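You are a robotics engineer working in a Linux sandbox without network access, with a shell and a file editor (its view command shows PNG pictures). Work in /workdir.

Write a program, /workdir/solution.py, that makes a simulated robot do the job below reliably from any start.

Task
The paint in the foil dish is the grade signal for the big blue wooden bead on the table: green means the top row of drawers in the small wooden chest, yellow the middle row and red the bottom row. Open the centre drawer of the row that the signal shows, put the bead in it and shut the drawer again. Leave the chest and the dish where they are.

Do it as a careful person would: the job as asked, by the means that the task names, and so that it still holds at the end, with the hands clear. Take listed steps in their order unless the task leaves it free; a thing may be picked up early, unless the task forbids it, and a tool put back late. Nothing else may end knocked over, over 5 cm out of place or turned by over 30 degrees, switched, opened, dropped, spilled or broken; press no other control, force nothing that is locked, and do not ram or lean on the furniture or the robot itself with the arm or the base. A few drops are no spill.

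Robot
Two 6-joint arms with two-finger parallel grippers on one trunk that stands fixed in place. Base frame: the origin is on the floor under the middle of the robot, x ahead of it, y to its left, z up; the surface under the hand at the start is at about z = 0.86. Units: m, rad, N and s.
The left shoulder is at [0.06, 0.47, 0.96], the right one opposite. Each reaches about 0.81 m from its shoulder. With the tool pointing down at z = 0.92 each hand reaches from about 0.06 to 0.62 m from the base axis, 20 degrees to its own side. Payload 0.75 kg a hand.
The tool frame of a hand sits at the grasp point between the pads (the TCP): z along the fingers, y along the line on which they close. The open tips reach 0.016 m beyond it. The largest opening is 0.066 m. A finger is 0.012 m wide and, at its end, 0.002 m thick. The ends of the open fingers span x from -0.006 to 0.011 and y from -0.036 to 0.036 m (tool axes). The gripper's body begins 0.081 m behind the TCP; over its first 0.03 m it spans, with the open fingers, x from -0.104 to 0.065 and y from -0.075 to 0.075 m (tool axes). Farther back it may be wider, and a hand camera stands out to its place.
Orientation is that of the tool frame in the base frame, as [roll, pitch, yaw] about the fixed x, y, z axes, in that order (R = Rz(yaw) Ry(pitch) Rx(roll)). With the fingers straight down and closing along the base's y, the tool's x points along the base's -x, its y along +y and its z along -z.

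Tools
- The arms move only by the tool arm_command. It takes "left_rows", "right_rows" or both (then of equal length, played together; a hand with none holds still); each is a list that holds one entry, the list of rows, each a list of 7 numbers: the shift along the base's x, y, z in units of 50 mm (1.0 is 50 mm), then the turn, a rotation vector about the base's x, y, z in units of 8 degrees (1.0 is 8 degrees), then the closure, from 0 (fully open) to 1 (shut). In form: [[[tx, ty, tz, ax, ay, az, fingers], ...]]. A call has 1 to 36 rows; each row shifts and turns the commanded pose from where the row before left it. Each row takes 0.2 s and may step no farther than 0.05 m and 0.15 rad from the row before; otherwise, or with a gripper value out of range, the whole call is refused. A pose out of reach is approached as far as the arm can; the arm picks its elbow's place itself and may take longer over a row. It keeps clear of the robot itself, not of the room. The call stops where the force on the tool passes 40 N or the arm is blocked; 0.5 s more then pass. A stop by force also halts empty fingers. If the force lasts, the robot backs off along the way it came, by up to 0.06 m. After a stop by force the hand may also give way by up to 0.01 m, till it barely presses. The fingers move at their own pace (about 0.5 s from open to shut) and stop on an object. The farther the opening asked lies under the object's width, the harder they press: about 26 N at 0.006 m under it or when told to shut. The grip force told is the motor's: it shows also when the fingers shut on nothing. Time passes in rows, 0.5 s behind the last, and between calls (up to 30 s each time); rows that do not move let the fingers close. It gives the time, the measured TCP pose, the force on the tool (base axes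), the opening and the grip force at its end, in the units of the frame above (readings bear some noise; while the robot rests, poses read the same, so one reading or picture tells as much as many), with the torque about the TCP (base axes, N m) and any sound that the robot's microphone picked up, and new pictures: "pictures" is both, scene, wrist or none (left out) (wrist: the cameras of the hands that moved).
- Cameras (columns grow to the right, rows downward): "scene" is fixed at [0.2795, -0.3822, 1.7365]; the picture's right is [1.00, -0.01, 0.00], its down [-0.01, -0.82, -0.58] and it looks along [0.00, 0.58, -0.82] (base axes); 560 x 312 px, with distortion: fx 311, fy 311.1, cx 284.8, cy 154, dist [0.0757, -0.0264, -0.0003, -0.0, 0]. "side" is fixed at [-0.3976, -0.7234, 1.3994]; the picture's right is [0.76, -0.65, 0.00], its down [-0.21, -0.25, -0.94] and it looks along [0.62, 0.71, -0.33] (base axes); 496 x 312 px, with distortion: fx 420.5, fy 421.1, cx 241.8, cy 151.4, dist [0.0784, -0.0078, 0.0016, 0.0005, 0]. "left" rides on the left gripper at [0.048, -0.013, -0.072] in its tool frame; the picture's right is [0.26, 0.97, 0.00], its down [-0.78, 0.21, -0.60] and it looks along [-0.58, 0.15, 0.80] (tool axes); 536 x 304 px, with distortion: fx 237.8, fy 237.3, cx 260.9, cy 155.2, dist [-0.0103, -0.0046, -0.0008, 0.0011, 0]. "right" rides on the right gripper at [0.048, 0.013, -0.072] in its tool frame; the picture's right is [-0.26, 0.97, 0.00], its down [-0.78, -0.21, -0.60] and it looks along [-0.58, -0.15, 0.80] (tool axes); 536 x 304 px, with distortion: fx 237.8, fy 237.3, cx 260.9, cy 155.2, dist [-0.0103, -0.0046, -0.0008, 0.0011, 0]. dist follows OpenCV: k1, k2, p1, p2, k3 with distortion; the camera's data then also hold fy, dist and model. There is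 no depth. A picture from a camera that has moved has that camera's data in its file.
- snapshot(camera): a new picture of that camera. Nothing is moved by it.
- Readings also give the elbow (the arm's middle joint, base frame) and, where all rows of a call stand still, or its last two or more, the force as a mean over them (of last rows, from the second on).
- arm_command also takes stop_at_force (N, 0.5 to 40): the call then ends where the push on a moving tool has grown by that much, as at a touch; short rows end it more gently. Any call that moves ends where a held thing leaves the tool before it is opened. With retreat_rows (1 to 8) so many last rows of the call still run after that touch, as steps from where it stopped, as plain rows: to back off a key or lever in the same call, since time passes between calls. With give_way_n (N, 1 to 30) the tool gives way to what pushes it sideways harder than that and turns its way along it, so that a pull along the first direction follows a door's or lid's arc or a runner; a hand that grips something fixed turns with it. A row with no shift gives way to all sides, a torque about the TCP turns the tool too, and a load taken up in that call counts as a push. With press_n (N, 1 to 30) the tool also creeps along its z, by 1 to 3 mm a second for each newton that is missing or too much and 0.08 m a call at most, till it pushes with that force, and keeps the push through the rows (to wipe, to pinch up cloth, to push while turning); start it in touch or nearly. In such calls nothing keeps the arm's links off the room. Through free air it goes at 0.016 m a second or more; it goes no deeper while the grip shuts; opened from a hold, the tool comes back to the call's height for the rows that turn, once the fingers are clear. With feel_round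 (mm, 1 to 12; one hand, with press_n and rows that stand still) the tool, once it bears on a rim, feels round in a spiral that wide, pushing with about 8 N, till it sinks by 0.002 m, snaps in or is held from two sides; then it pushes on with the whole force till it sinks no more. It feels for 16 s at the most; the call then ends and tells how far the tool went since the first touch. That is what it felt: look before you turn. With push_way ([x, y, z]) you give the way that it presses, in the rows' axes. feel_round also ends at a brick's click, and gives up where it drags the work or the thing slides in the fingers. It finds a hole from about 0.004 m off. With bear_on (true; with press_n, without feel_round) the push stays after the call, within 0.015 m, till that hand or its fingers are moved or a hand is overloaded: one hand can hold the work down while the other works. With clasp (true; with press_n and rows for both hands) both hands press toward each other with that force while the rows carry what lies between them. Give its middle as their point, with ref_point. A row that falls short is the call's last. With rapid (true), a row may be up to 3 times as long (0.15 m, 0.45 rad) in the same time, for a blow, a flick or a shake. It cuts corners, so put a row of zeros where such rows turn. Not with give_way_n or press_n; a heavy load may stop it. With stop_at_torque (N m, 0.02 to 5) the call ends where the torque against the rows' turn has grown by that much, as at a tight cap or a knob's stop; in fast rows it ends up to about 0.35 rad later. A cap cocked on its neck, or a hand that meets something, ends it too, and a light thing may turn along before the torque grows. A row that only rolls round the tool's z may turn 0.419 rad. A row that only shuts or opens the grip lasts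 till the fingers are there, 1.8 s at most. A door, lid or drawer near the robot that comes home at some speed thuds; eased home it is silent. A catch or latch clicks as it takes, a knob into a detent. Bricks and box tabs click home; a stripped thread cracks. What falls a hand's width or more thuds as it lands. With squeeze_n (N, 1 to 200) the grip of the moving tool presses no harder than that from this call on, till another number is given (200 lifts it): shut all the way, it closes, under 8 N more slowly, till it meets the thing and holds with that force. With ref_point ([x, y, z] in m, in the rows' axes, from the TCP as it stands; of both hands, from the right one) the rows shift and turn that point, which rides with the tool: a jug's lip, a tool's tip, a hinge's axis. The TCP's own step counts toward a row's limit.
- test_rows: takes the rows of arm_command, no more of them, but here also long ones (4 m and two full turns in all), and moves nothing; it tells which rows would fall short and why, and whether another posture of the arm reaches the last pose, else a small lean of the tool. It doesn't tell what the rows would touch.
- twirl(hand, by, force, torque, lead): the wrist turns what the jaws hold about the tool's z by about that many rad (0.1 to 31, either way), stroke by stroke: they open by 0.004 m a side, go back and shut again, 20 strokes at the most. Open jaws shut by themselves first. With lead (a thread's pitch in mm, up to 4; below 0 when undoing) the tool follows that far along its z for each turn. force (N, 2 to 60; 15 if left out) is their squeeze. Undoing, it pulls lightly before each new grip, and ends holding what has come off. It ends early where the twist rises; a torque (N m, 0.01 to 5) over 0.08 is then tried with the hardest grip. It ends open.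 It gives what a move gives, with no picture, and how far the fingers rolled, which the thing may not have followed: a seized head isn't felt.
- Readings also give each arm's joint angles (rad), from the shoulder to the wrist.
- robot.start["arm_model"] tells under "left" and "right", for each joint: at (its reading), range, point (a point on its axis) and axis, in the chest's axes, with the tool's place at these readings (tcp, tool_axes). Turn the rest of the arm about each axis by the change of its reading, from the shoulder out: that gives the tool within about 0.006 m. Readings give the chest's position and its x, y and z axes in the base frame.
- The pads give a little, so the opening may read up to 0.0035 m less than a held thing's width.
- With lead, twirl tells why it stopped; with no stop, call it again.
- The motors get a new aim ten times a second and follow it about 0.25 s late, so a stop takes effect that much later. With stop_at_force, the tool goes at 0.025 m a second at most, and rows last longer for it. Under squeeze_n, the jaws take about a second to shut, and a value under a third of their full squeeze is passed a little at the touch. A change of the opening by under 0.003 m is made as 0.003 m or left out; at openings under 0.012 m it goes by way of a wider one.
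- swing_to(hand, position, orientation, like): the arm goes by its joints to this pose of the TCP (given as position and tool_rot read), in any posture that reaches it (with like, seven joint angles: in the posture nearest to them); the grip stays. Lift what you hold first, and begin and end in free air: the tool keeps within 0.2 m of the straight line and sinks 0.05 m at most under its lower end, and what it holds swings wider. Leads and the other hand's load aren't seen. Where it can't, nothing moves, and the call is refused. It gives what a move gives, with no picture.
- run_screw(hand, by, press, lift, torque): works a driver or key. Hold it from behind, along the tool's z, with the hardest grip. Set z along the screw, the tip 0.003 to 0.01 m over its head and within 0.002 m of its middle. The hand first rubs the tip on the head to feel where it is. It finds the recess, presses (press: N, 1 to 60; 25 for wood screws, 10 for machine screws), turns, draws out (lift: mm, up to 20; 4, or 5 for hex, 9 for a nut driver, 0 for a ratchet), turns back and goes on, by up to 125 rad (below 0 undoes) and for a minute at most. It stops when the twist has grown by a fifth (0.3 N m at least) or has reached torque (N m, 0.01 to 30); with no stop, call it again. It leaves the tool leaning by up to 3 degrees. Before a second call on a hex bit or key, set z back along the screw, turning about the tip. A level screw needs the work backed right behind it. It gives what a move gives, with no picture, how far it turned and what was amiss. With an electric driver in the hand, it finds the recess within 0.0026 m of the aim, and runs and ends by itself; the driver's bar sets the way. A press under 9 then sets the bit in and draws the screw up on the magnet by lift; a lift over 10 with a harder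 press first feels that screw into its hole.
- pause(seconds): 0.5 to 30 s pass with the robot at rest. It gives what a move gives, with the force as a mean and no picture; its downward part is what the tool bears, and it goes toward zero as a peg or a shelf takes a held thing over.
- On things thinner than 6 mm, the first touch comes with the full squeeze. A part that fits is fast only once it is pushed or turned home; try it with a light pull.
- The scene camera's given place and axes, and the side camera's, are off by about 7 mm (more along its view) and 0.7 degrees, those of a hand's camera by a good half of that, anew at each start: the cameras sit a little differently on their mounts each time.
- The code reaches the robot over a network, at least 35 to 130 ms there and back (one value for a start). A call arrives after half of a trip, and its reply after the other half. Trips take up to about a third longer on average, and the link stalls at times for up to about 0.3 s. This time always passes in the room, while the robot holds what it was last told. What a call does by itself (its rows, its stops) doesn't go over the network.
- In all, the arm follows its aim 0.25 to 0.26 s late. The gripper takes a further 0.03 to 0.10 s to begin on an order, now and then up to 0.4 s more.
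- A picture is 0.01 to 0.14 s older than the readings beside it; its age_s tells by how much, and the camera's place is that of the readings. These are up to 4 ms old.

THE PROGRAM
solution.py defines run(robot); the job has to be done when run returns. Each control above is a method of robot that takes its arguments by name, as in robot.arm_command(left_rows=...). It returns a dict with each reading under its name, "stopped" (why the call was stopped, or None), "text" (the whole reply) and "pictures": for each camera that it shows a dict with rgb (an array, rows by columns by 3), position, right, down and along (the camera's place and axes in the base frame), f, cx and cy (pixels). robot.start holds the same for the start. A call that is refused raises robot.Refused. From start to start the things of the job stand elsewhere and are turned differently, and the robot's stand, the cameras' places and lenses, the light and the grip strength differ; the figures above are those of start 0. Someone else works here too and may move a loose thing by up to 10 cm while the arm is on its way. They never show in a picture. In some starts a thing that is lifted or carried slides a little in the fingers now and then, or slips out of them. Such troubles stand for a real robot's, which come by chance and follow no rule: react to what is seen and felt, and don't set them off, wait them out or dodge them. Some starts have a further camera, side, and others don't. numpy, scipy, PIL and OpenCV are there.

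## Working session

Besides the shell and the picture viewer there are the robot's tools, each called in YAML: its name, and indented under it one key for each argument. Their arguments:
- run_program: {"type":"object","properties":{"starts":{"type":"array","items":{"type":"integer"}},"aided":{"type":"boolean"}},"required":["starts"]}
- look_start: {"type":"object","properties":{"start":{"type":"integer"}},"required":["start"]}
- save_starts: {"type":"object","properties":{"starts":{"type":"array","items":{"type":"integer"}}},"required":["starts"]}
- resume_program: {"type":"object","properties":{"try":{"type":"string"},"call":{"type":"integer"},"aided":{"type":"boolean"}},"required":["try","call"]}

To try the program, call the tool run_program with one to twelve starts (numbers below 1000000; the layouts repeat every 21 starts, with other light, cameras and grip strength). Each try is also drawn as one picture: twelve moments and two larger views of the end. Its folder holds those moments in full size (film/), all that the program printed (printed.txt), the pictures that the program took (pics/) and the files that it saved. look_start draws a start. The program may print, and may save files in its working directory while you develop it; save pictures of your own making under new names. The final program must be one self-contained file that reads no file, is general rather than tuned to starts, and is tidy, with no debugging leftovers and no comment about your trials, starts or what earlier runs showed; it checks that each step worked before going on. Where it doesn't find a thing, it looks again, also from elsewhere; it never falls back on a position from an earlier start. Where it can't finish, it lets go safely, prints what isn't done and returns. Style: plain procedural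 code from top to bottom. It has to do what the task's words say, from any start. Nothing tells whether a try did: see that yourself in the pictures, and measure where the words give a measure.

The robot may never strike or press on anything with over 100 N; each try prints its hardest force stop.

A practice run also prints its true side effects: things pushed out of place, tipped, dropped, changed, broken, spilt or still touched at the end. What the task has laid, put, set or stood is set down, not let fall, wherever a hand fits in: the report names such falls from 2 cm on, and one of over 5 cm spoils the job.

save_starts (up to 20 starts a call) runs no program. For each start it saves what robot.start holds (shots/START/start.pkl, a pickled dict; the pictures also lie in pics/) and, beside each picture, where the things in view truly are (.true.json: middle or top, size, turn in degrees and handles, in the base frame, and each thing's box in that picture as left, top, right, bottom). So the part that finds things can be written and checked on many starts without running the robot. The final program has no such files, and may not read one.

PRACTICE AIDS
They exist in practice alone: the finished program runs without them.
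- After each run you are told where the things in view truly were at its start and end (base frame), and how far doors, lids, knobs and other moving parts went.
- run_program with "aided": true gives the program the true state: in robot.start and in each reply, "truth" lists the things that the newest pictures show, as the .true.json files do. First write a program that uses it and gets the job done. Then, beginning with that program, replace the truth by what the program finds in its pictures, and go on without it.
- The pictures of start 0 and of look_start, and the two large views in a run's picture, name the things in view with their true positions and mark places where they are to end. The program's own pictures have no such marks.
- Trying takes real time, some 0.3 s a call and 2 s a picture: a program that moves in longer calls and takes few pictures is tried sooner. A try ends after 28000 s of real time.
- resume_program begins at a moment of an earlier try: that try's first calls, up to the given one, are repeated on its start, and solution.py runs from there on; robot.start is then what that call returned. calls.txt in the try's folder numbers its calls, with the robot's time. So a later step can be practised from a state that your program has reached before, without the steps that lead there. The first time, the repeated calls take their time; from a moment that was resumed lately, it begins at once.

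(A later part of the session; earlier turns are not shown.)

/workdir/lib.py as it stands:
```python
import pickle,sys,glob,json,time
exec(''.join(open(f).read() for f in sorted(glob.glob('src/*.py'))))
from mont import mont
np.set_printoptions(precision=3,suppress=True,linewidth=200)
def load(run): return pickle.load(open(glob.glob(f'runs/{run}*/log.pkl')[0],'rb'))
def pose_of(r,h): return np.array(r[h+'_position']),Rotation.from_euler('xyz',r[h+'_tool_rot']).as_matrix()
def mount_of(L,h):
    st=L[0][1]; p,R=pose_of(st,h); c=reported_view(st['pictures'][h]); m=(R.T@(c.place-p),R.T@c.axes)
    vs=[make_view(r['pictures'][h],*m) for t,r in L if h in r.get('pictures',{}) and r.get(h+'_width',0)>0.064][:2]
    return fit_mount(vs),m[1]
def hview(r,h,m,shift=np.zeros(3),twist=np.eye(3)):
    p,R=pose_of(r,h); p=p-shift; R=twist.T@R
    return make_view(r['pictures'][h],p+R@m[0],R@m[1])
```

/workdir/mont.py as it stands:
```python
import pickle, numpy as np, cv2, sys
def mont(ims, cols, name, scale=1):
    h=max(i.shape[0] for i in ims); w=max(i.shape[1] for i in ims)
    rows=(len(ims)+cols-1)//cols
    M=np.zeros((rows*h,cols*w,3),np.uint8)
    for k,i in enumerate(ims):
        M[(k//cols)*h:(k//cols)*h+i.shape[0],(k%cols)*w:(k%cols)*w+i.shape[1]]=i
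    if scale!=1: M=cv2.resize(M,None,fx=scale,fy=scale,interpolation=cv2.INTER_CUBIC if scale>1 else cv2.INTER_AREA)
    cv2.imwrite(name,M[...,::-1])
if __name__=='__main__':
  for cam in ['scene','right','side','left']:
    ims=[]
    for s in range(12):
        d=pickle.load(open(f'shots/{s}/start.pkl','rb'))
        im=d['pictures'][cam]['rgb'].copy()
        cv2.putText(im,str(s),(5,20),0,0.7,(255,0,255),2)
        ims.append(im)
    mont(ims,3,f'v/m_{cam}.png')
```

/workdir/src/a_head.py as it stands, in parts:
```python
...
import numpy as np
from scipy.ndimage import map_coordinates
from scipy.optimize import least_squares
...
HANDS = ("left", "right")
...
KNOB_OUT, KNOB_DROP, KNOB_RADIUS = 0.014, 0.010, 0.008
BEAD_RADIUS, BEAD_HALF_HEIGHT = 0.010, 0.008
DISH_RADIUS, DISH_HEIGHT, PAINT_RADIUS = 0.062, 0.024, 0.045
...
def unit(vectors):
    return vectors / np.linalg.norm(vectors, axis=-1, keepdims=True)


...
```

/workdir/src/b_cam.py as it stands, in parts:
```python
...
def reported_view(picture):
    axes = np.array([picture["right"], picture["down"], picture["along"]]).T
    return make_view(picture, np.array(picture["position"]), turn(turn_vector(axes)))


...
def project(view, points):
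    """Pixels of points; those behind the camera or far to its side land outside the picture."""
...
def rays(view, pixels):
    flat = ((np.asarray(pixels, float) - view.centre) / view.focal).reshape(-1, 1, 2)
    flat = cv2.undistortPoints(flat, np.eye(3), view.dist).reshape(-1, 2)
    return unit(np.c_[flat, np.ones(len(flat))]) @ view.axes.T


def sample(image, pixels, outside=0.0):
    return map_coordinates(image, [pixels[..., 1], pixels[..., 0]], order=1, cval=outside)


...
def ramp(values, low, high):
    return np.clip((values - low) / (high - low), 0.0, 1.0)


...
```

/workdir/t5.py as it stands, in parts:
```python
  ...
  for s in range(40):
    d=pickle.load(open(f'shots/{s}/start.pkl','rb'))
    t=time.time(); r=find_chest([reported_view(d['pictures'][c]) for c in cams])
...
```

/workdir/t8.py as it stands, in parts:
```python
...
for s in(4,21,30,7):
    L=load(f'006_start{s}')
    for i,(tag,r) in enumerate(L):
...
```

View /workdir/v/log.png

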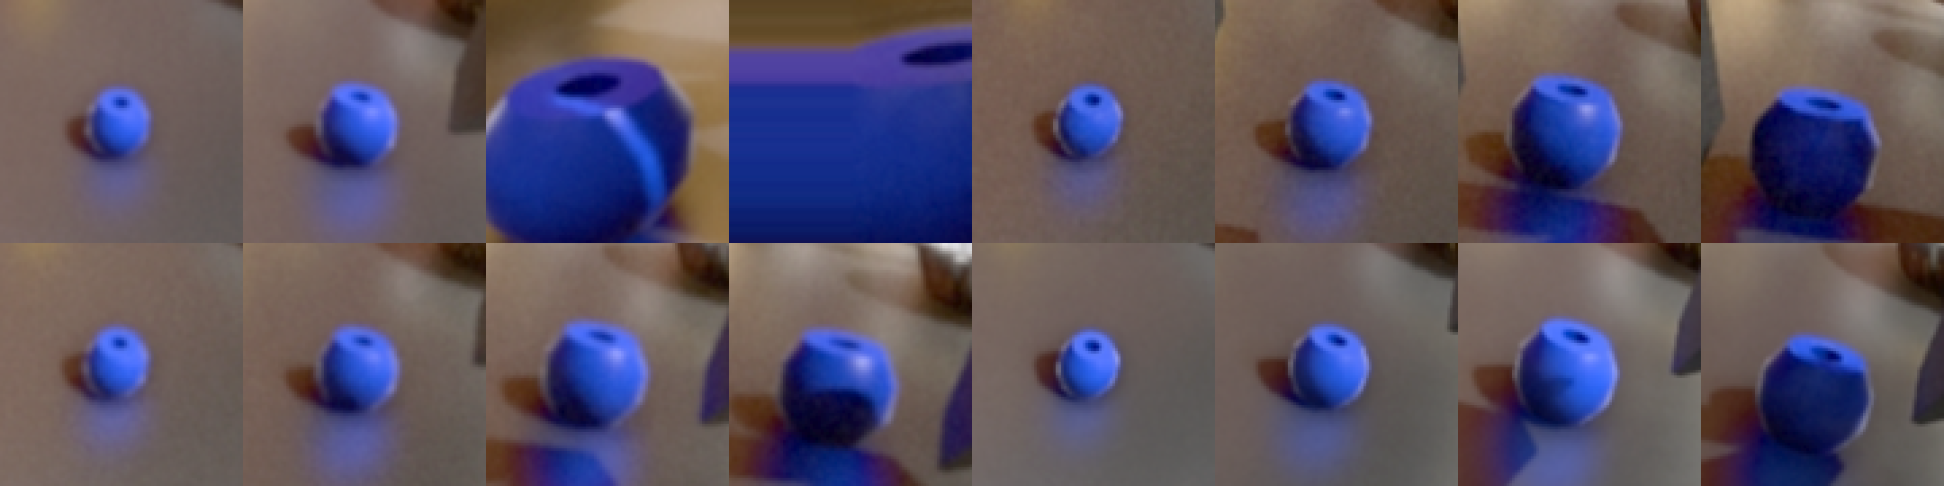

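```bash
cd /workdir && cat > src/d_things.py <<'E'
# ---------------------------------------------------------------- seeing the bead and the dish

def blueness(view):
    rgb = cv2.GaussianBlur(view.rgb, (0, 0), 0.8)
    other = rgb[..., :2].max(2)
    return (rgb[..., 2] - other) / (rgb[..., 2] + other + 20)


def fit_ball(view, blue, excess, direction, size):
    """Fits a round outline to a blue spot: its direction, angular radius and the share that fits."""
    angles = np.linspace(0, 2 * np.pi, 36, endpoint=False)
    terms = np.c_[np.ones(36), np.cos(angles), np.sin(angles)]
    for spread in (0.6, 0.4, 0.3):
        across = unit(np.cross(direction, view.axes[:, 1]))
        plane = np.array([across, np.cross(direction, across)])
        radii = size * (1 + np.linspace(-spread, spread, 41))
        pixels = project(view, view.place + direction + radii[:, None] * (terms[:, 1:] @ plane)[:, None])
        profile = sample(excess, pixels, np.nan)
        drop = np.nan_to_num(profile[:, :-6] - profile[:, 6:])
        edge, strength = radii[3:-3][drop.argmax(1)], drop.max(1) / max(drop.max(), 1e-6)
        slack = 0.06 * size + 0.4 / view.focal[0]
        weights = np.minimum(strength, 0.3) + 1e-6
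        for _ in range(6):
            circle = np.linalg.lstsq(terms * weights[:, None], edge * weights, rcond=None)[0]
            gaps = (edge - terms @ circle) / slack
            weights = (np.minimum(strength, 0.3) + 1e-6) / (1 + gaps ** 2)
        direction, size = unit(direction + circle[1:] @ plane), max(circle[0], 1 / view.focal[0])
    inside, outside = (sample(blue, project(view, view.place + direction + share * size * terms[:, 1:] @ plane),
                              np.nan) for share in (0.65, 1.5))
    return direction, size, np.mean((np.abs(gaps) < 2) & (inside > 0.15) & (outside < 0.5 * inside))


def sight_beads(view):
    """Blue balls of the bead's size on the table, placed both by their size and by the table's height."""
    blue = blueness(view)
    excess = cv2.GaussianBlur(view.rgb[..., 2] - view.rgb[..., :2].mean(2), (0, 0), 0.8)
    mask = binary_fill_holes(blue > 0.2).astype(np.uint8)
    depth = cv2.GaussianBlur(cv2.distanceTransform(mask, cv2.DIST_L2, 5), (0, 0), 0.7)
    sightings = []
    for row, column in np.argwhere((depth > 1.0) & (depth >= cv2.dilate(depth, np.ones((9, 9))))):
        direction = rays(view, [column, row])[0]
        if direction[2] > -0.05:
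            continue
        size = (depth[row, column] + 0.5) / view.focal[0] * (direction @ view.axes[:, 2])
        direction, size, roundness = fit_ball(view, blue, excess, direction, size)
        by_size = BEAD_LOOKS * np.hypot(1, size) / size
        by_table = (BEAD_Z - view.place[2]) / min(direction[2], -0.01)
        misfit = abs(by_size - by_table) / (0.02 / abs(direction[2]) + 0.2 * by_size)
        if roundness > 0.55 and misfit < 1 and max(by_size, by_table) < 1.5:
            sightings.append(SimpleNamespace(by_size=view.place + by_size * direction, roundness=roundness,
                                             by_table=view.place + by_table * direction, misfit=misfit))
    return sightings
E
sed -i 's/^from scipy.ndimage import map_coordinates/from scipy.ndimage import binary_fill_holes, map_coordinates/; s/^BEAD_RADIUS, BEAD_HALF_HEIGHT = 0.010, 0.008/BEAD_RADIUS, BEAD_HALF_HEIGHT, BEAD_LOOKS = 0.010, 0.008, 0.0097\nBEAD_Z = TABLE_Z + BEAD_HALF_HEIGHT/' src/a_head.py
cat > t9.py <<'E'
from lib import *
B=np.array([0.34,-0.16,0.868])
t0=time.time()
for s in range(40):
    d=pickle.load(open(f'shots/{s}/start.pkl','rb')); out=f'{s:2d} '
    for c,p in d['pictures'].items():
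        v=reported_view(p)
        for g in sight_beads(v):
            e=np.linalg.norm(g.by_table-B)
            out+=f'{c[:2]}:'+(f'ok({e*1000:.0f},{g.roundness:.2f},{g.misfit:.1f}) ' if e<0.05 else f'FALSE{g.by_table[:2].round(2)}({g.roundness:.2f},{g.misfit:.1f}) ')
    print(out)
print(time.time()-t0)
for s in(4,21,30,7):
    L=load(f'006_start{s}'); m={h:mount_of(L,h) for h in HANDS}
    for i,(tag,r) in enumerate(L[1:],1):
        for c,p in r.get('pictures',{}).items():
            v=hview(r,c,m[c]) if c in HANDS else reported_view(p)
            for g in sight_beads(v): print(s,i,tag,c,((g.by_size-B)*1000).round(1),((g.by_table-B)*1000).round(1),round(g.roundness,2),round(g.misfit,2),round(np.linalg.norm(g.by_size-v.place),3))
E
python t9.py
```

```text
 0 sc:ok(13,1.00,0.5) ri:ok(5,1.00,0.2) ri:FALSE[ 0.67 -0.4 ](0.61,0.3) ri:FALSE[ 0.71 -0.4 ](0.58,0.1) le:FALSE[0.64 0.88](0.72,0.1) si:FALSE[ 0.7  -0.39](0.72,0.8) si:ok(13,1.00,0.2) 
 1 sc:ok(8,0.86,0.9) ri:ok(16,1.00,0.2) ri:FALSE[ 0.66 -0.38](0.64,0.2) si:ok(4,1.00,0.6) si:FALSE[ 0.71 -0.34](0.58,0.3) si:FALSE[ 0.71 -0.34](0.56,0.3) 
 2 sc:ok(9,0.69,0.8) sc:ok(9,0.69,0.8) ri:ok(1,1.00,0.2) ri:FALSE[ 0.67 -0.42](0.67,0.9) ri:FALSE[ 0.72 -0.43](0.61,0.7) le:ok(7,1.00,0.3) si:ok(3,0.94,0.9) 
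 3 sc:ok(5,1.00,0.1) ri:ok(28,1.00,0.2) ri:FALSE[ 0.62 -0.36](0.64,0.2) ri:FALSE[ 0.74 -1.09](0.78,0.9) le:ok(25,0.94,0.4) si:ok(10,1.00,0.1) 
 4 sc:FALSE[ 0.69 -0.43](0.64,0.6) sc:ok(18,1.00,0.7) ri:ok(18,1.00,0.3) ri:FALSE[ 0.69 -0.4 ](0.61,0.6) ri:FALSE[ 0.75 -0.41](0.58,0.1) si:ok(7,0.97,0.7) 
 5 sc:ok(16,0.67,0.7) ri:ok(13,1.00,0.2) le:ok(18,0.92,0.0) si:ok(12,1.00,0.6) 
 6 sc:ok(4,1.00,0.6) ri:ok(19,1.00,0.2) le:ok(3,1.00,0.2) si:ok(7,0.94,0.5) 
 7 sc:ok(15,0.83,0.9) sc:FALSE[ 0.77 -0.28](0.69,0.6) ri:ok(15,1.00,0.1) le:ok(11,0.92,0.5) si:ok(19,0.72,0.9) 
 8 sc:ok(9,1.00,0.3) ri:ok(11,1.00,0.3) ri:FALSE[ 0.63 -0.44](0.58,0.1) ri:FALSE[ 0.65 -0.44](0.69,0.3) ri:FALSE[ 0.69 -0.45](0.61,0.2) ri:FALSE[ 0.72 -0.45](0.64,0.1) le:ok(19,1.00,0.5) le:FALSE[ 0.66 -0.33](0.83,0.8) si:ok(12,1.00,0.3) 
 9 sc:ok(15,1.00,0.6) ri:ok(6,1.00,0.2) ri:FALSE[ 0.67 -0.42](0.64,0.6) le:ok(16,0.92,0.3) si:ok(8,0.89,0.6) 
10 sc:ok(17,1.00,0.4) ri:ok(6,1.00,0.2) ri:FALSE[ 0.62 -0.18](0.78,0.8) ri:FALSE[ 0.66 -0.39](0.81,0.5) ri:FALSE[ 0.68 -0.39](0.61,0.5) ri:FALSE[ 0.75 -0.39](0.64,0.3) le:ok(14,0.97,0.3) si:ok(16,0.67,0.9) 
11 sc:ok(7,1.00,0.6) ri:ok(20,1.00,0.3) ri:FALSE[ 0.66 -0.43](0.61,0.0) ri:FALSE[ 0.71 -0.43](0.58,0.1) le:ok(19,0.86,0.2) si:ok(6,1.00,0.0) 
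12 sc:ok(20,0.75,0.6) ri:ok(13,1.00,0.0) ri:FALSE[ 0.65 -0.41](0.81,0.8) ri:FALSE[ 0.72 -0.41](0.61,0.6) ri:FALSE[ 0.72 -0.41](0.58,0.5) le:ok(13,0.92,0.3) si:ok(2,1.00,0.7) si:ok(2,1.00,0.7) 
13 sc:FALSE[ 0.7  -0.43](0.56,0.7) sc:FALSE[ 0.7  -0.43](0.58,0.6) sc:ok(15,1.00,0.8) sc:ok(15,1.00,0.7) ri:ok(18,1.00,0.2) ri:FALSE[ 0.68 -0.45](0.67,0.4) ri:FALSE[ 0.72 -0.45](0.58,0.2) le:ok(20,1.00,0.1) si:ok(9,1.00,0.1) 
14 sc:ok(16,1.00,0.3) ri:ok(6,1.00,0.3) ri:FALSE[ 0.68 -0.41](0.69,0.6) ri:FALSE[ 0.73 -0.41](0.61,0.3) le:ok(11,1.00,0.4) si:ok(18,1.00,0.5) 
15 sc:FALSE[ 0.76 -0.28](1.00,1.0) sc:ok(9,0.86,0.8) sc:FALSE[0.34 0.23](0.67,0.4) ri:ok(35,1.00,0.2) ri:FALSE[ 0.59 -0.38](0.67,0.3) si:ok(9,1.00,0.1) 
16 sc:ok(11,0.97,0.5) ri:ok(22,1.00,0.2) le:ok(4,1.00,0.3) si:ok(8,1.00,0.1) 
17 sc:ok(9,1.00,0.5) ri:FALSE[ 0.19 -0.38](0.72,0.3) ri:ok(15,1.00,0.2) ri:FALSE[ 0.69 -0.38](0.61,0.2) ri:FALSE[ 0.7  -0.38](0.61,0.2) 
18 sc:ok(16,0.94,0.5) ri:ok(20,1.00,0.2) ri:FALSE[ 0.73 -0.48](0.67,0.5) ri:FALSE[ 0.76 -0.48](0.61,0.6) le:ok(33,0.61,0.4) si:ok(14,0.78,0.9) 
19 sc:ok(21,0.81,1.0) ri:ok(15,1.00,0.3) ri:FALSE[ 0.64 -0.38](0.61,0.2) le:FALSE[ 0.91 -0.02](0.64,0.1) si:FALSE[ 0.68 -0.33](0.67,0.1) si:FALSE[ 0.68 -0.33](0.67,0.2) 
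20 sc:ok(1,1.00,0.8) ri:ok(7,1.00,0.2) le:ok(14,1.00,0.1) si:ok(7,1.00,1.0) 
21 sc:ok(15,0.78,0.2) ri:ok(9,1.00,0.2) ri:FALSE[ 0.67 -0.41](0.69,0.1) le:FALSE[0.6  0.88](0.89,0.6) si:ok(12,1.00,0.2) 
22 sc:FALSE[-0.22 -0.02](0.64,0.2) sc:ok(15,1.00,0.5) ri:ok(18,1.00,0.3) ri:FALSE[ 0.66 -0.38](0.67,0.2) ri:FALSE[ 0.72 -0.38](0.58,0.0) le:ok(28,0.94,0.2) si:ok(24,0.92,0.6) 
23 sc:ok(13,1.00,0.4) ri:ok(7,1.00,0.2) ri:FALSE[ 0.67 -0.42](0.81,0.4) ri:FALSE[ 0.75 -0.42](0.67,0.4) le:ok(5,0.92,0.3) 
24 sc:ok(13,0.86,0.5) ri:ok(19,1.00,0.2) ri:FALSE[ 0.63 -0.35](0.56,0.1) ri:FALSE[ 0.66 -0.35](0.61,0.2) le:ok(33,1.00,0.4) si:ok(18,0.83,0.7) 
25 sc:ok(15,1.00,0.2) sc:FALSE[ 0.76 -0.28](0.78,0.8) ri:FALSE[ 0.19 -0.38](0.67,0.3) ri:ok(16,1.00,0.3) ri:FALSE[ 0.69 -0.4 ](0.69,0.6) ri:FALSE[ 0.76 -0.41](0.64,0.4) le:ok(26,0.86,0.3) si:ok(11,0.72,1.0) 
26 sc:ok(29,0.78,0.4) ri:ok(15,1.00,0.2) ri:ok(15,1.00,0.2) ri:FALSE[ 0.66 -0.42](0.83,0.4) ri:FALSE[ 0.69 -0.42](0.61,0.7) ri:FALSE[ 0.75 -0.43](0.64,0.4) le:ok(13,0.97,0.2) si:ok(8,1.00,0.7) 
27 sc:ok(5,1.00,0.6) ri:ok(23,1.00,0.3) ri:ok(23,1.00,0.3) ri:FALSE[ 0.61 -0.43](0.83,0.2) ri:FALSE[ 0.64 -0.44](0.64,0.3) si:ok(10,1.00,0.0) 
28 sc:ok(7,1.00,0.7) ri:ok(24,1.00,0.2) ri:FALSE[ 0.68 -0.45](0.58,0.1) si:ok(13,0.92,0.8) 
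29 ri:ok(9,1.00,0.2) ri:FALSE[ 0.66 -0.44](0.64,0.6) si:ok(8,0.97,0.8) 
30 sc:FALSE[ 0.64 -0.41](0.94,1.0) sc:ok(6,0.83,0.4) ri:ok(9,1.00,0.4) ri:ok(9,1.00,0.4) ri:FALSE[ 0.67 -0.4 ](0.81,0.3) le:FALSE[0.59 0.84](0.56,0.1) si:ok(10,1.00,0.2) 
31 sc:ok(15,0.67,0.5) ri:ok(6,1.00,0.1) ri:FALSE[ 0.66 -0.39](0.81,0.0) ri:FALSE[ 0.69 -0.39](0.64,0.3) ri:FALSE[ 0.73 -0.39](0.61,0.4) le:ok(17,0.92,0.4) 
32 sc:ok(13,1.00,0.4) ri:ok(19,1.00,0.2) ri:FALSE[ 0.69 -0.43](0.58,0.1) le:ok(20,1.00,0.3) si:ok(5,0.75,0.9) 
33 sc:ok(26,1.00,0.4) ri:ok(8,1.00,0.3) ri:FALSE[ 0.67 -0.41](0.58,0.5) le:ok(17,0.89,0.2) le:FALSE[1.06 0.01](0.58,0.5) si:ok(8,0.75,0.7) 
34 sc:ok(35,1.00,0.4) sc:FALSE[ 0.18 -0.06](0.56,0.4) ri:ok(10,1.00,0.3) ri:FALSE[ 0.68 -0.44](0.67,0.2) ri:FALSE[ 0.73 -0.44](0.67,0.0) si:ok(12,1.00,0.3) si:FALSE[ 0.74 -0.34](0.69,0.6) 
35 sc:ok(17,1.00,0.3) ri:ok(8,1.00,0.1) ri:FALSE[ 0.67 -0.42](0.81,0.8) ri:FALSE[ 0.7  -0.42](0.61,0.7) ri:FALSE[ 0.77 -0.42](0.67,0.5) le:ok(22,0.78,0.3) si:ok(2,1.00,0.9) si:FALSE[ 0.75 -0.29](0.69,0.5) 
36 sc:ok(14,1.00,0.5) ri:ok(27,1.00,0.2) ri:FALSE[ 0.6  -0.38](0.64,0.5) ri:FALSE[ 0.62 -0.37](0.64,0.5) ri:FALSE[ 0.62 -0.38](0.64,0.4) le:ok(7,1.00,0.3) 
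37 sc:ok(12,1.00,0.8) sc:FALSE[ 0.76 -0.28](0.75,0.9) sc:FALSE[ 0.74 -0.34](0.56,0.8) ri:ok(19,1.00,0.2) ri:FALSE[ 0.69 -0.46](0.67,0.7) le:ok(8,1.00,0.4) si:ok(13,1.00,0.6) 
38 sc:ok(17,1.00,0.3) ri:ok(21,1.00,0.1) ri:FALSE[ 0.69 -0.38](0.64,0.5) ri:FALSE[ 0.73 -0.38](0.61,0.2) ri:FALSE[ 0.74 -0.38](0.61,0.3) si:ok(19,0.69,0.9) 
39 sc:ok(24,1.00,0.6) ri:ok(18,1.00,0.2) ri:FALSE[ 0.77 -0.48](0.78,0.8) 
4.726717948913574
4 2 survey right [ 9.4 14.5 10.7] [15.8 16.5  0. ] 1.0 0.12 0.413
4 5 survey scene [ 272.3 -188.2  121.8] [ 343.1 -269.1   -0. ] 0.61 0.61 1.193
4 5 survey scene [  28.7  -72.8 -131.8] [ -3.  -17.8  -0. ] 1.0 0.53 1.274
4 7 survey right [14.3 -1.3 -8.4] [11.  -6.3  0. ] 1.0 0.09 0.461
4 29 drawer left [194.5 167.1 -42.4] [129.8 168.4   0. ] 0.78 0.69 0.377
4 33 drawer left [102.9 176.1 -20.5] [ 89.1 183.5   0. ] 0.69 0.33 0.263
4 35 drawer left [118.6 195.8 -38.4] [ 94.4 188.3   0. ] 0.67 0.56 0.289
4 37 bead left [ -1.5 -33.6   3.1] [  1.1 -37.6   0. ] 0.83 0.07 0.252
4 40 bead left [-16.1 -16.9   7.6] [ -8.6 -33.2   0. ] 0.75 0.23 0.174
4 42 bead left [ 9.1 69.1  8.7] [26.9 62.7  0. ] 0.81 0.31 0.091
21 2 survey right [ -2.9  -4.4 -12.5] [-9.2 -6.2  0. ] 1.0 0.14 0.408
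21 7 survey right [ -5.7  16.6 -12.8] [-9.8  7.9  0. ] 1.0 0.14 0.451
21 27 drawer left [ 402.2 -209.2  -23.2] [153.  -20.1   0. ] 0.58 0.78 0.662
21 31 drawer left [110.  189.6 -75.4] [ 75.3 188.8   0. ] 0.64 0.97 0.318
21 33 drawer left [ 86.7 181.4 -15.6] [ 78.3 186.8   0. ] 0.78 0.25 0.258
21 35 drawer left [ 99.9 197.2 -41. ] [ 79.4 190.1   0. ] 0.69 0.57 0.291
21 37 bead left [  0.6 -10.4   7.4] [  6.3 -18.2   0. ] 0.94 0.15 0.23
21 40 bead left [ 20.4 -47.5 -39.9] [-10.2   9.1   0. ] 0.75 0.9 0.229
21 40 bead left [ 2.5 -8.3  8.4] [ 11.2 -23.7   0. ] 0.75 0.24 0.168
21 42 bead left [  1.7  -6.  -12.2] [-9.6 12.9  0. ] 0.69 0.37 0.131
21 42 bead left [-0.5 -0.7 10.4] [ 13.7 -24.3   0. ] 0.78 0.37 0.116
21 44 bead left [-0.7  0.3  9.9] [ 14.6 -23.7   0. ] 0.83 0.37 0.1
21 44 bead left [ 545.2 -297.8    8.5] [ 692.5 -391.     0. ] 0.64 0.32 0.707
30 2 survey right [10.7  1.8 -3.4] [8.8 1.3 0. ] 1.0 0.04 0.431
30 2 survey right [ 320.8  -15.  -110.3] [199.9 -24.6   0. ] 0.67 0.96 0.709
30 5 survey scene [ 55.1 -97.1 -76.6] [ 3.7 -4.7  0. ] 0.86 0.44 1.308
30 7 survey right [  8.2   1.8 -10.8] [ 4.2 -4.8  0. ] 1.0 0.11 0.467
30 33 drawer left [ 98.6 188.1 -25.3] [ 84.1 196.1   0. ] 0.75 0.39 0.27
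30 35 drawer left [108.8 210.2 -59.2] [ 78.2 198.2   0. ] 0.69 0.8 0.307
30 37 bead left [  4.5 -13.1  -4.3] [ 1.5 -8.5  0. ] 0.86 0.09 0.245
30 40 bead left [ 13.3 -35.2 -39.3] [-13.6  21.6   0. ] 0.72 0.9 0.221
30 40 bead left [ 1.4 -2.5  4.1] [  5.2 -10.2   0. ] 0.78 0.12 0.17
30 40 bead left [ 505.5 -426.6  -31.9] [ 339.1 -263.6    0. ] 0.56 0.76 0.809
30 44 bead left [ -1.1   1.1 -13.5] [-13.2  25.1   0. ] 0.75 0.45 0.114
30 44 bead left [0.3 0.7 4. ] [  5.8 -10.    0. ] 0.81 0.15 0.108
7 2 survey right [  6.4 -16.2 -12. ] [  0.  -17.4   0. ] 1.0 0.13 0.427
7 5 survey scene [ 505.7    0.3 -204.7] [ 426.8 -125.     0. ] 0.64 0.81 1.44
7 7 survey right [ 15.1  -4.  -11.5] [ 10.7 -10.9   0. ] 1.0 0.12 0.459
7 37 drawer left [ 88.9 191.8  -6. ] [ 85.3 193.5   0. ] 0.78 0.1 0.256
7 39 drawer left [130.5 203.8 -44.8] [101.7 195.9   0. ] 0.72 0.62 0.313
7 41 bead left [ 6.8 -9.7  2.6] [  8.6 -12.4   0. ] 0.83 0.05 0.24
7 41 bead left [ 342.1 -352.7   19.2] [ 404.7 -424.6    0. ] 0.75 0.41 0.677
7 44 bead left [-4.5 -5.1 -0.9] [-5.  -3.6  0. ] 0.78 0.02 0.173
7 46 bead left [ -6.1   6.  -11.5] [-13.  23.   0.] 0.69 0.34 0.127
7 46 bead left [-5.3 -3.4 -0.7] [-5.8 -2.   0. ] 0.81 0.02 0.129
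7 48 bead left [  7.3 -20.8 -32.5] [-13.2  27.7   0. ] 0.58 0.92 0.146
7 48 bead left [-5.5 -2.6 -1.1] [-6.4 -0.3  0. ] 0.81 0.04 0.112
```

```bash
cd /workdir && python - <<'E'
s=open('src/d_things.py').read()
a=s.index("    inside, outside = (sample(blue"); b=s.index("def sight_beads")
s=s[:a]+'''    step = 0.1 * size + 2.5 / view.focal[0]
    inner, outer = (project(view, view.place + direction + radius * terms[:, 1:] @ plane)
                    for radius in (max(size - step, 0.5 * size), size + step))
    sharp = sample(excess, outer, np.nan) < 0.45 * sample(excess, inner)
    return direction, size + 0.15 / view.focal[0], np.mean((np.abs(gaps) < 1.5) & sharp & (sample(blue, inner) > 0.15))


'''+s[b:]
open('src/d_things.py','w').write(s)
E
cat > t9.py <<'E'
from lib import *
B=np.array([0.34,-0.16,0.868])
T={};F={}
for s in range(40):
    d=pickle.load(open(f'shots/{s}/start.pkl','rb'))
    for c,p in d['pictures'].items():
        v=reported_view(p)
        for g in sight_beads(v):
            e=np.linalg.norm(g.by_table-B)
            (T if e<0.05 else F).setdefault(c,[]).append(round(g.roundness,2))
for c in T: print(c,'true',np.sort(T[c])[:12],len(T[c]),'false',np.sort(F.get(c,[]))[::-1][:12])
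for s in(4,21,30,7):
    L=load(f'006_start{s}'); m={h:mount_of(L,h) for h in HANDS}
    for i,(tag,r) in enumerate(L[1:],1):
        for c,p in r.get('pictures',{}).items():
            v=hview(r,c,m[c]) if c in HANDS else reported_view(p)
            for g in sight_beads(v): print(s,i,tag,c,((g.by_size-B)*1000).round(1),round(g.roundness,2),round(g.misfit,2),round(np.linalg.norm(g.by_size-v.place),3))
E
python t9.py
```

```text
scene true [0.83 0.86 0.86 0.92 0.92 0.94 0.94 0.94 0.94 0.97 0.97 0.97] 42 false [0.94 0.83 0.81 0.78 0.78 0.75 0.72 0.72 0.69 0.69 0.67 0.67]
right true [1. 1. 1. 1. 1. 1. 1. 1. 1. 1. 1. 1.] 43 false [1.   0.86 0.83 0.83 0.83 0.81 0.81 0.81 0.81 0.78 0.78 0.78]
side true [0.81 0.83 0.86 0.89 0.92 0.92 0.94 0.97 0.97 0.97 0.97 0.97] 37 false [0.86 0.83 0.78 0.72 0.67 0.61 0.61 0.58 0.58 0.56 0.56]
left true [0.64 0.83 0.92 0.92 0.92 0.92 0.92 0.92 0.94 0.94 0.94 0.97] 26 false [1.   0.92 0.86 0.75 0.75 0.72 0.72 0.61 0.58]
4 2 survey right [ 4.  12.8 19.9] 1.0 0.22 0.403
4 5 survey scene [ 250.3 -163.   159.7] 0.58 0.84 1.142
4 5 survey scene [ 16.2 -51.2 -80. ] 1.0 0.33 1.216
4 7 survey right [10.  -7.8  2.5] 1.0 0.03 0.447
4 29 drawer left [186.9 167.3 -37.4] 0.67 0.62 0.368
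4 33 drawer left [100.5 177.4 -17. ] 0.61 0.28 0.259
4 37 bead left [ -3.3 -30.8   5.3] 0.92 0.11 0.248
4 40 bead left [-16.9 -15.3   8.4] 0.78 0.25 0.172
4 40 bead left [1234.8 -295.9  -34.5] 0.72 0.82 1.389
4 42 bead left [ 8.6 69.3  8.9] 0.78 0.32 0.091
21 2 survey right [-7.6 -5.7 -3.2] 1.0 0.04 0.397
21 5 survey scene [ 290.7 -247.9   11.8] 0.94 0.07 1.467
21 7 survey right [-9.   9.6 -2.5] 1.0 0.03 0.438
21 9 front left [ 225.6 -124.6   49. ] 0.69 0.81 0.555
21 27 drawer left [ 380.5 -192.7  -21.2] 0.75 0.72 0.635
21 31 drawer left [107.3 189.5 -69.6] 0.61 0.91 0.312
21 33 drawer left [ 84.8 182.6 -12. ] 0.69 0.19 0.254
21 35 drawer left [ 97.5 196.4 -36.2] 0.64 0.51 0.286
21 37 bead left [-1.  -8.2  9.5] 0.94 0.2 0.226
21 40 bead left [ 19.  -45.  -38.1] 0.72 0.87 0.226
21 40 bead left [ 1.7 -6.9  9.2] 0.75 0.27 0.167
21 40 bead left [ 808.4 -495.8  -35.4] 0.69 0.82 1.083
21 42 bead left [-1.  -0.  10.7] 0.81 0.38 0.116
21 42 bead left [ 478.6 -258.8   10.8] 0.61 0.38 0.642
21 44 bead left [-1.   0.8 10.2] 0.78 0.38 0.099
21 44 bead left [ 519.  -281.2   10. ] 0.69 0.38 0.676
30 2 survey right [4.9 0.2 6.7] 1.0 0.07 0.419
30 2 survey right [297.7 -16.8 -89.3] 0.72 0.8 0.678
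30 5 survey scene [ 31.2 -54.3 -41.1] 1.0 0.25 1.247
30 7 survey right [ 4.1 -5.   0.4] 1.0 0.0 0.453
30 9 front left [ 278.1 -124.1   49.5] 0.81 0.82 0.595
30 31 drawer left [115.1 200.3 -74.4] 0.56 0.97 0.316
30 33 drawer left [ 96.4 189.3 -21.4] 0.67 0.33 0.265
30 35 drawer left [106.1 209.1 -54. ] 0.61 0.74 0.301
30 37 bead left [  2.9 -10.6  -1.9] 0.97 0.04 0.242
30 40 bead left [ 12.2 -32.8 -37.6] 0.58 0.87 0.218
30 40 bead left [ 0.6 -1.   4.9] 0.75 0.14 0.168
30 40 bead left [ 476.9 -398.6  -26.4] 0.67 0.65 0.769
30 42 bead left [ 12.4 -27.6  -5.1] 0.67 0.17 0.157
30 44 bead left [ -1.4   1.7 -13.2] 0.58 0.44 0.113
30 44 bead left [-0.   1.3  4.2] 0.75 0.16 0.108
7 2 survey right [  1.  -17.2  -1.9] 1.0 0.02 0.415
7 2 survey right [642.3 102.5  61. ] 0.64 0.76 0.902
7 5 survey scene [  -2.7  146.  -174.2] 1.0 0.7 1.426
7 5 survey scene [ 482.8  -36.  -145.5] 0.78 0.6 1.367
7 7 survey right [ 11.  -10.5  -0.7] 1.0 0.01 0.445
7 31 drawer left [ 345.9 -263.9  -23.8] 0.69 0.84 0.656
7 35 drawer left [1013.6  125.2  -73.1] 0.61 0.94 1.089
7 35 drawer left [1044.9  250.7  -67.5] 0.58 0.88 1.118
7 37 drawer left [ 86.8 192.8  -2.5] 0.78 0.04 0.251
7 41 bead left [ 5.3 -7.3  4.9] 0.86 0.1 0.236
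7 41 bead left [ 323.8 -331.6   24.8] 0.83 0.54 0.648
7 44 bead left [-5.1 -3.5  0.1] 0.81 0.0 0.171
7 46 bead left [ -6.4   6.8 -11. ] 0.64 0.33 0.126
7 46 bead left [-5.6 -2.5 -0.3] 0.83 0.01 0.128
7 48 bead left [  6.8 -19.8 -31.7] 0.56 0.9 0.145
7 48 bead left [-5.8 -1.9 -0.7] 0.75 0.03 0.111
```

```bash
cd /workdir && cat > t8.py <<'E'
from lib import *
ims=[]
for s in(4,21,30,7):
    L=load(f'006_start{s}'); m=mount_of(L,'left')
    for i,(tag,r) in enumerate(L):
        if tag=='bead' and r.get('pictures') and r['left_width']<0.05:
            v=hview(r,'left',m); f=v.rgb; im=f.astype(np.uint8)
            b=cv2.GaussianBlur(f[...,2]-f[...,:2].max(2),(0,0),8); y,x=np.unravel_index(b.argmax(),b.shape)
            ex=np.clip((f[...,2]-f[...,:2].mean(2))*1.5+60,0,255).astype(np.uint8); bl=np.clip(blueness(v)*300+60,0,255).astype(np.uint8)
            row=[]
            for I in(np.dstack([ex]*3),np.dstack([bl]*3)):
              c=cv2.resize(cv2.getRectSubPix(I,(101,101),(float(x),float(y))),None,fx=3,fy=3,interpolation=cv2.INTER_NEAREST)
              for g in sight_beads(v):
                d=unit(g.by_size-v.place); a=unit(np.cross(d,[0,0,1.])); bb=np.cross(d,a); t=np.linspace(0,6.28,30)[:,None]
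                for p in project(v,g.by_size+BEAD_LOOKS*(np.cos(t)*a+np.sin(t)*bb)): cv2.circle(c,tuple(((p-[x-50,y-50])*3+1).round().astype(int).tolist()),1,(255,0,0),-1)
              row.append(c[::-1,::-1])
            ims.append(np.vstack(row))
mont(ims,6,'v/log.png',0.9)
E
python t8.py
```

```text
(no output)
```

View /workdir/v/log.png

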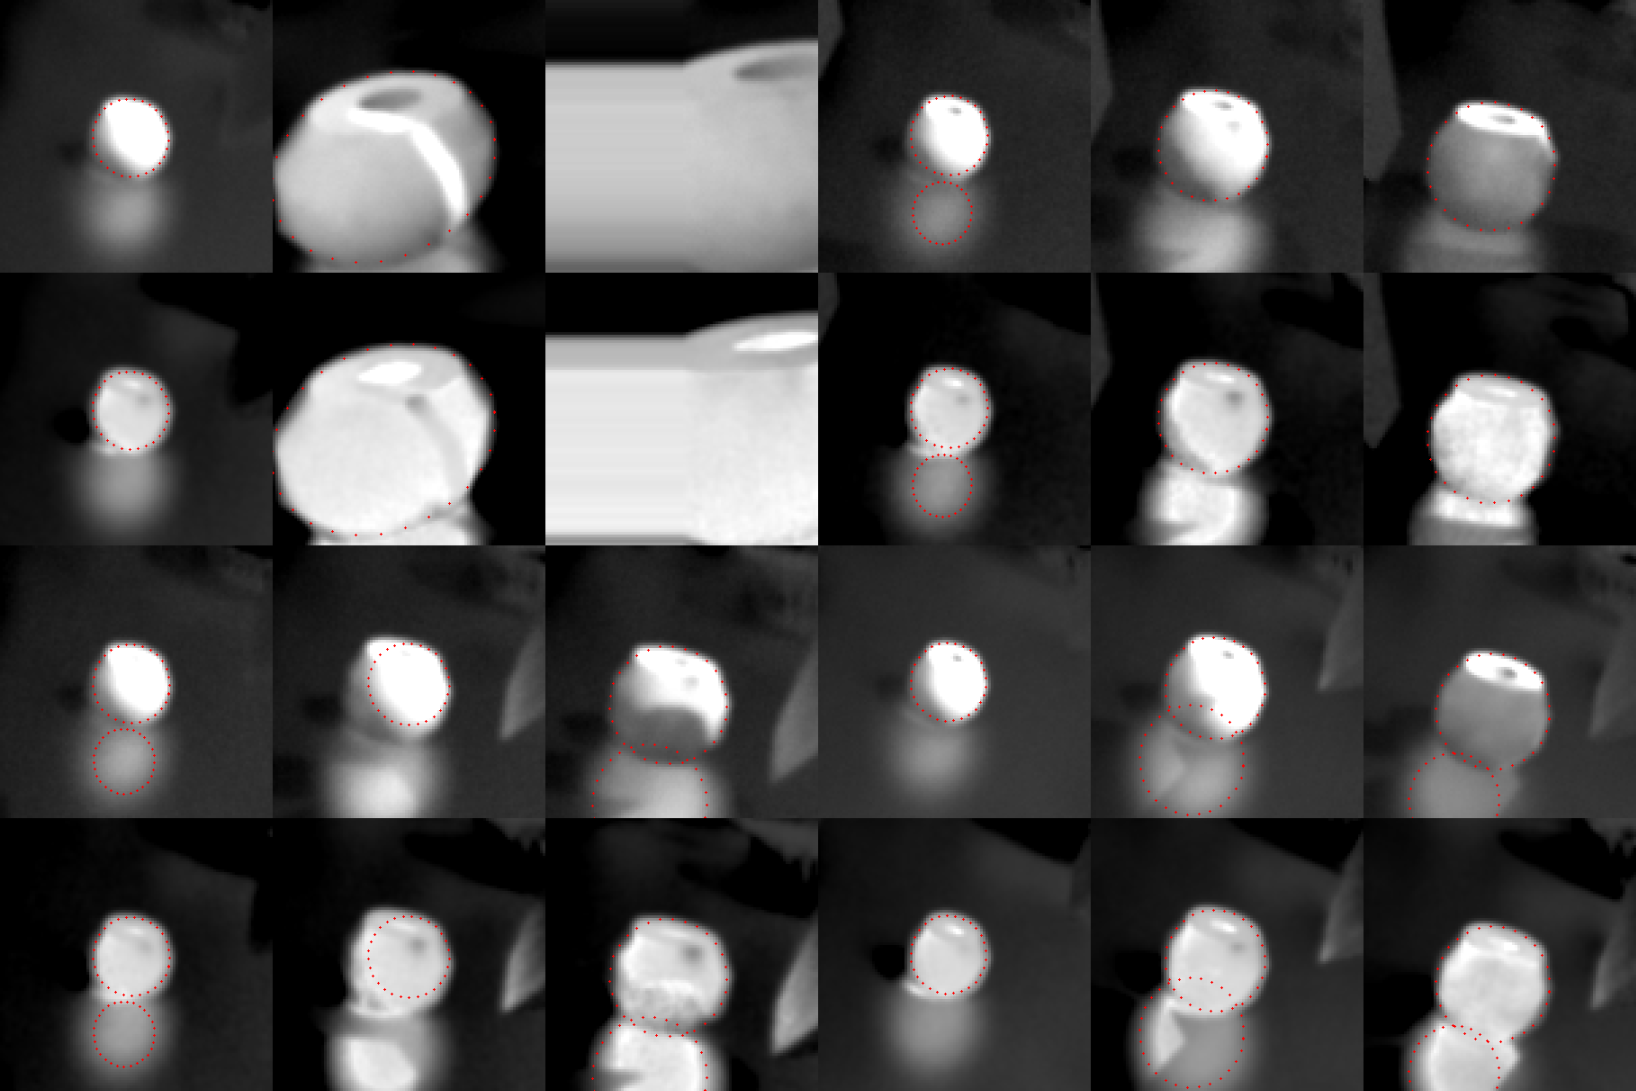

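```bash
cd /workdir && cat > src/d_things.py <<'E'
# ---------------------------------------------------------------- seeing the bead and the dish

def blueness(view):
    rgb = cv2.GaussianBlur(view.rgb, (0, 0), 0.7)
    other = rgb[..., :2].max(2)
    return (rgb[..., 2] - other) / (rgb[..., 2] + other + 20)


def fit_ball(view, blue, direction, size):
    """Fits a circle to a blue spot: its direction, angular radius and the share of it that fits.

    The lower edge counts little where the table mirrors the spot right below it.
    """
    angles = np.linspace(0, 2 * np.pi, 36, endpoint=False)
    terms = np.c_[np.ones(36), np.cos(angles), np.sin(angles)]
    trust = np.where((np.sin(angles) < -0.7) & (direction[2] > -0.6), 0.2, 1.0)
    pixel = 1 / view.focal[0]
    for spread in (0.6, 0.4, 0.3):
        across = unit(np.cross(direction, [1e-6, 0.0, 1.0]))
        plane = np.array([across, np.cross(across, direction)])
        spokes = terms[:, 1:] @ plane
        radii = size * (1 + np.linspace(-spread, spread, 41))
        points = view.place + direction + radii[:, None] * spokes[:, None]
        inner, outer = (sample(blue, project(view, points + way * 1.2 * pixel * spokes[:, None]), np.nan)
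                        for way in (-1, 1))
        drop = np.nan_to_num(inner - outer)
        edge, sharp = radii[drop.argmax(1)], ramp(drop.max(1), 0.05, 0.15)
        gaps = np.zeros(36)
        for _ in range(6):
            weights = trust * (sharp + 1e-3) / (1 + gaps ** 2)
            circle = np.linalg.lstsq(terms * weights[:, None], edge * weights, rcond=None)[0]
            gaps = (edge - terms @ circle) / (0.1 * size + 0.3 * pixel)
        direction, size = unit(direction + circle[1:] @ plane), max(circle[0], pixel)
    inner, outer = (sample(blue, project(view, view.place + direction + radius * spokes), np.nan)
                    for radius in (0.65 * size, 1.2 * size + 2 * pixel))
    fits = sharp * (np.abs(gaps) < 1.3) * (inner > 0.15) * (outer < 0.4 * inner)
    return direction, size, np.average(fits, weights=trust)


def sight_beads(view):
    """Blue balls of the bead's size on the table, placed both by their size and by the table's height."""
    blue = blueness(view)
    mask = binary_fill_holes(blue > 0.2).astype(np.uint8)
    depth = cv2.GaussianBlur(cv2.distanceTransform(mask, cv2.DIST_L2, 5), (0, 0), 0.7)
    sightings = []
    for row, column in np.argwhere((depth > 1.0) & (depth >= cv2.dilate(depth, np.ones((9, 9))))):
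        direction = rays(view, [column, row])[0]
        size = (depth[row, column] + 0.5) / view.focal[0] * (direction @ view.axes[:, 2])
        direction, size, roundness = fit_ball(view, blue, direction, size)
        by_size = BEAD_LOOKS * np.hypot(1, size) / size
        slope = max(-direction[2], 0.01)
        by_table = (view.place[2] - BEAD_Z) / slope
        misfit = abs(by_size - by_table) / (0.02 / slope + 0.2 * by_size)
        if roundness > 0.6 and misfit < 1 and max(by_size, by_table) < 1.6:
            sightings.append(SimpleNamespace(by_size=view.place + by_size * direction, roundness=roundness,
                                             by_table=view.place + by_table * direction, misfit=misfit))
    return sightings
E
python t9.py
```

```text
scene true [0.86 0.89 0.94 0.97 0.97 1.   1.   1.   1.   1.   1.   1.  ] 36 false [0.75 0.75 0.75 0.72 0.72 0.72 0.72 0.68 0.67 0.67 0.67 0.67]
right true [0.89 0.97 0.97 0.97 1.   1.   1.   1.   1.   1.   1.   1.  ] 44 false [0.83 0.83 0.78 0.78 0.75 0.75 0.73 0.72 0.72 0.72 0.69 0.69]
side true [0.83 0.99 1.   1.   1.   1.   1.   1.   1.   1.   1.   1.  ] 44 false [0.65 0.64 0.62 0.61]
left true [0.81 0.86 0.86 0.86 0.86 0.89 0.89 0.92 0.92 0.92 0.92 0.94] 25 false [0.95 0.88 0.71]
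4 2 survey right [-17.3   6.1  56. ] 1.0 0.69 0.36
4 2 survey right [ 335.    10.8 -113. ] 0.61 0.98 0.717
4 2 survey right [ 422.7    0.5 -107.5] 0.69 0.94 0.781
4 2 survey right [408.3  -1.1 -97.6] 0.64 0.87 0.763
4 5 survey scene [-13.6   2.1  45.9] 1.0 0.21 1.077
4 7 survey right [-11.1 -41.   57.1] 1.0 0.7 0.38
4 29 drawer left [193.  167.9 -43.2] 0.63 0.7 0.376
4 33 drawer left [ 93.4 181.5  -3.9] 0.75 0.07 0.243
4 37 bead left [-17.5  -9.2  21.7] 0.97 0.49 0.218
4 40 bead left [-19.4 -11.1  10.7] 0.92 0.32 0.166
4 42 bead left [10.4 68.9  8.3] 0.95 0.3 0.093
21 2 survey right [-24.6 -10.5  31. ] 1.0 0.37 0.359
21 2 survey right [ 341.9  -26.5 -110.6] 0.67 0.99 0.699
21 7 survey right [-21.7 -19.5  38.8] 1.0 0.47 0.386
21 33 drawer left [ 85.2 182.4 -10.8] 0.78 0.17 0.253
21 37 bead left [-10.6   4.9  21.7] 0.89 0.48 0.206
21 40 bead left [-5.5  5.7 15.5] 0.95 0.47 0.151
21 42 bead left [-1.5 -0.2 11. ] 0.92 0.39 0.115
21 42 bead left [ 463.8 -272.5  -11.7] 0.74 0.36 0.639
21 42 bead left [ 487.6 -263.8    5.4] 0.68 0.18 0.652
21 44 bead left [ 0.7 -1.9  9.5] 0.95 0.36 0.102
21 44 bead left [ 476.6 -278.7  -10.2] 0.69 0.33 0.64
21 44 bead left [ 547.2 -297.3    2.8] 0.72 0.1 0.708
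30 2 survey right [-14.8  -5.4  40.8] 1.0 0.48 0.38
30 2 survey right [ 392.   -21.7 -113.2] 0.69 0.98 0.765
30 2 survey right [ 387.3  -22.2 -109.9] 0.69 0.95 0.759
30 2 survey right [ 396.3  -22.2 -112.2] 0.72 0.97 0.768
30 2 survey right [ 387.8  -23.1 -105.9] 0.67 0.92 0.757
30 2 survey right [ 293.7 -463.    24.7] 0.69 0.28 0.727
30 7 survey right [-14.3 -36.3  50.7] 1.0 0.61 0.391
30 27 drawer left [ 630.8 -338.2   -7.2] 0.76 0.27 0.915
30 33 drawer left [ 97.  189.3 -20.5] 0.78 0.32 0.265
30 37 bead left [-10.2   9.5  16.5] 0.83 0.36 0.211
30 40 bead left [-3.2  5.7  8.7] 0.88 0.26 0.16
30 42 bead left [-0.1  0.5  4.9] 0.85 0.17 0.125
30 44 bead left [ 0.6 -1.3  3.7] 0.88 0.14 0.11
7 2 survey right [-20.5 -21.6  38.6] 1.0 0.46 0.369
7 2 survey right [307.7 -73.6 -70.8] 0.67 0.66 0.663
7 5 survey scene [  3.3  69.3 -76.1] 1.0 0.33 1.302
7 5 survey scene [207.5  37.5 -76.3] 0.64 0.34 1.291
7 7 survey right [ -5.7 -38.1  44. ] 1.0 0.53 0.39
7 7 survey right [369.1 -35.7 -94.8] 0.67 0.85 0.701
7 33 drawer left [206.1 177.7 -46.3] 0.63 0.74 0.392
7 37 drawer left [ 83.1 194.4   5. ] 0.75 0.08 0.243
7 41 bead left [-3.8  6.7 18.3] 0.86 0.39 0.215
7 44 bead left [-8.7  4.5  5. ] 0.92 0.14 0.161
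7 46 bead left [-7.1  0.3  1.3] 0.95 0.04 0.125
7 48 bead left [-4.2 -6.  -1.9] 0.95 0.06 0.116
7 48 bead left [ 637.1 -540.5   14.9] 0.75 0.58 0.929
```

```bash
cd /workdir && cat > t10.py <<'E'
from lib import *
B=np.array([0.34,-0.16,0.868]); D=[]
for s in(4,21,30,7):
    L=load(f'006_start{s}'); m={h:mount_of(L,h) for h in HANDS}; G=[]
    for i,(tag,r) in enumerate(L[1:],1):
        if tag=='bead' and r.get('pictures') and not(s==4 and i>40):
            v=hview(r,'left',m['left'])
            g=max(sight_beads(v),key=lambda g:g.roundness); d=np.linalg.norm(g.by_size-v.place)
            G.append((v.place,unit(g.by_size-v.place),1/np.sqrt((d/BEAD_LOOKS)**2-1),v.focal[0]))
    D.append(G)
def f(x,show=False):
    o=[]
    for G in D:
        P=np.array([p+d*x[0]*1e-3*np.hypot(1,s-x[1]/f)/(s-x[1]/f) for p,d,s,f in G]); w=np.array([s for _,_,s,_ in G])[:,None]**1.5
        e=P-(P*w*w).sum(0)/(w*w).sum(); o.append((e*w*1e4).ravel())
        if show: print(((P-B)*1000).round(1).tolist())
    return np.concatenate(o)
r=least_squares(f,[9.5,0.7]); print(r.x); f(r.x,True); print(); f([9.5,0.75],True)
for s in range(40):
    d=pickle.load(open(f'shots/{s}/start.pkl','rb'))
    for c,p in d['pictures'].items():
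        for g in sight_beads(reported_view(p)):
            if g.roundness>0.8 and np.linalg.norm(g.by_table-B)>0.05: print(s,c,g.by_table,g.roundness,g.misfit)
E
python t10.py
```

```text
[10.706  0.48 ]
[[-1.8, -32.8, 3.0], [-10.3, -31.0, 1.3]]
[[4.1, -15.3, 2.5], [3.8, -10.8, 6.4], [5.8, -12.3, 5.7], [7.3, -12.3, 5.3]]
[[3.9, -11.8, -3.8], [5.8, -12.6, -1.1], [6.8, -13.3, -1.0], [6.8, -13.4, -0.7]]
[[10.2, -15.2, -2.6], [-1.5, -14.1, -6.3], [-1.8, -13.7, -5.9], [0.6, -19.1, -7.9]]

[[-12.1, -17.3, 15.3], [-17.2, -16.0, 8.4]]
[[-5.8, -1.6, 15.5], [-3.5, 2.2, 13.6], [-0.5, -1.8, 10.3], [1.4, -3.0, 9.1]]
[[-5.5, 2.4, 9.7], [-1.1, 1.5, 6.4], [0.9, -1.6, 4.0], [1.3, -2.7, 3.2]]
[[0.9, -0.7, 11.2], [-7.0, 0.1, 2.3], [-6.3, -1.9, 0.2], [-3.6, -7.8, -2.7]]
4 right [ 0.537 -0.176  0.868] 0.8333333333333334 0.8454145888714407
8 left [ 0.658 -0.327  0.868] 0.9513888888888888 0.0634393990603172
9 right [ 0.522 -0.188  0.868] 0.8333333333333334 0.9185627231155622
39 left [0.615 0.848 0.868] 0.8819444444444444 0.3712338470298768
```

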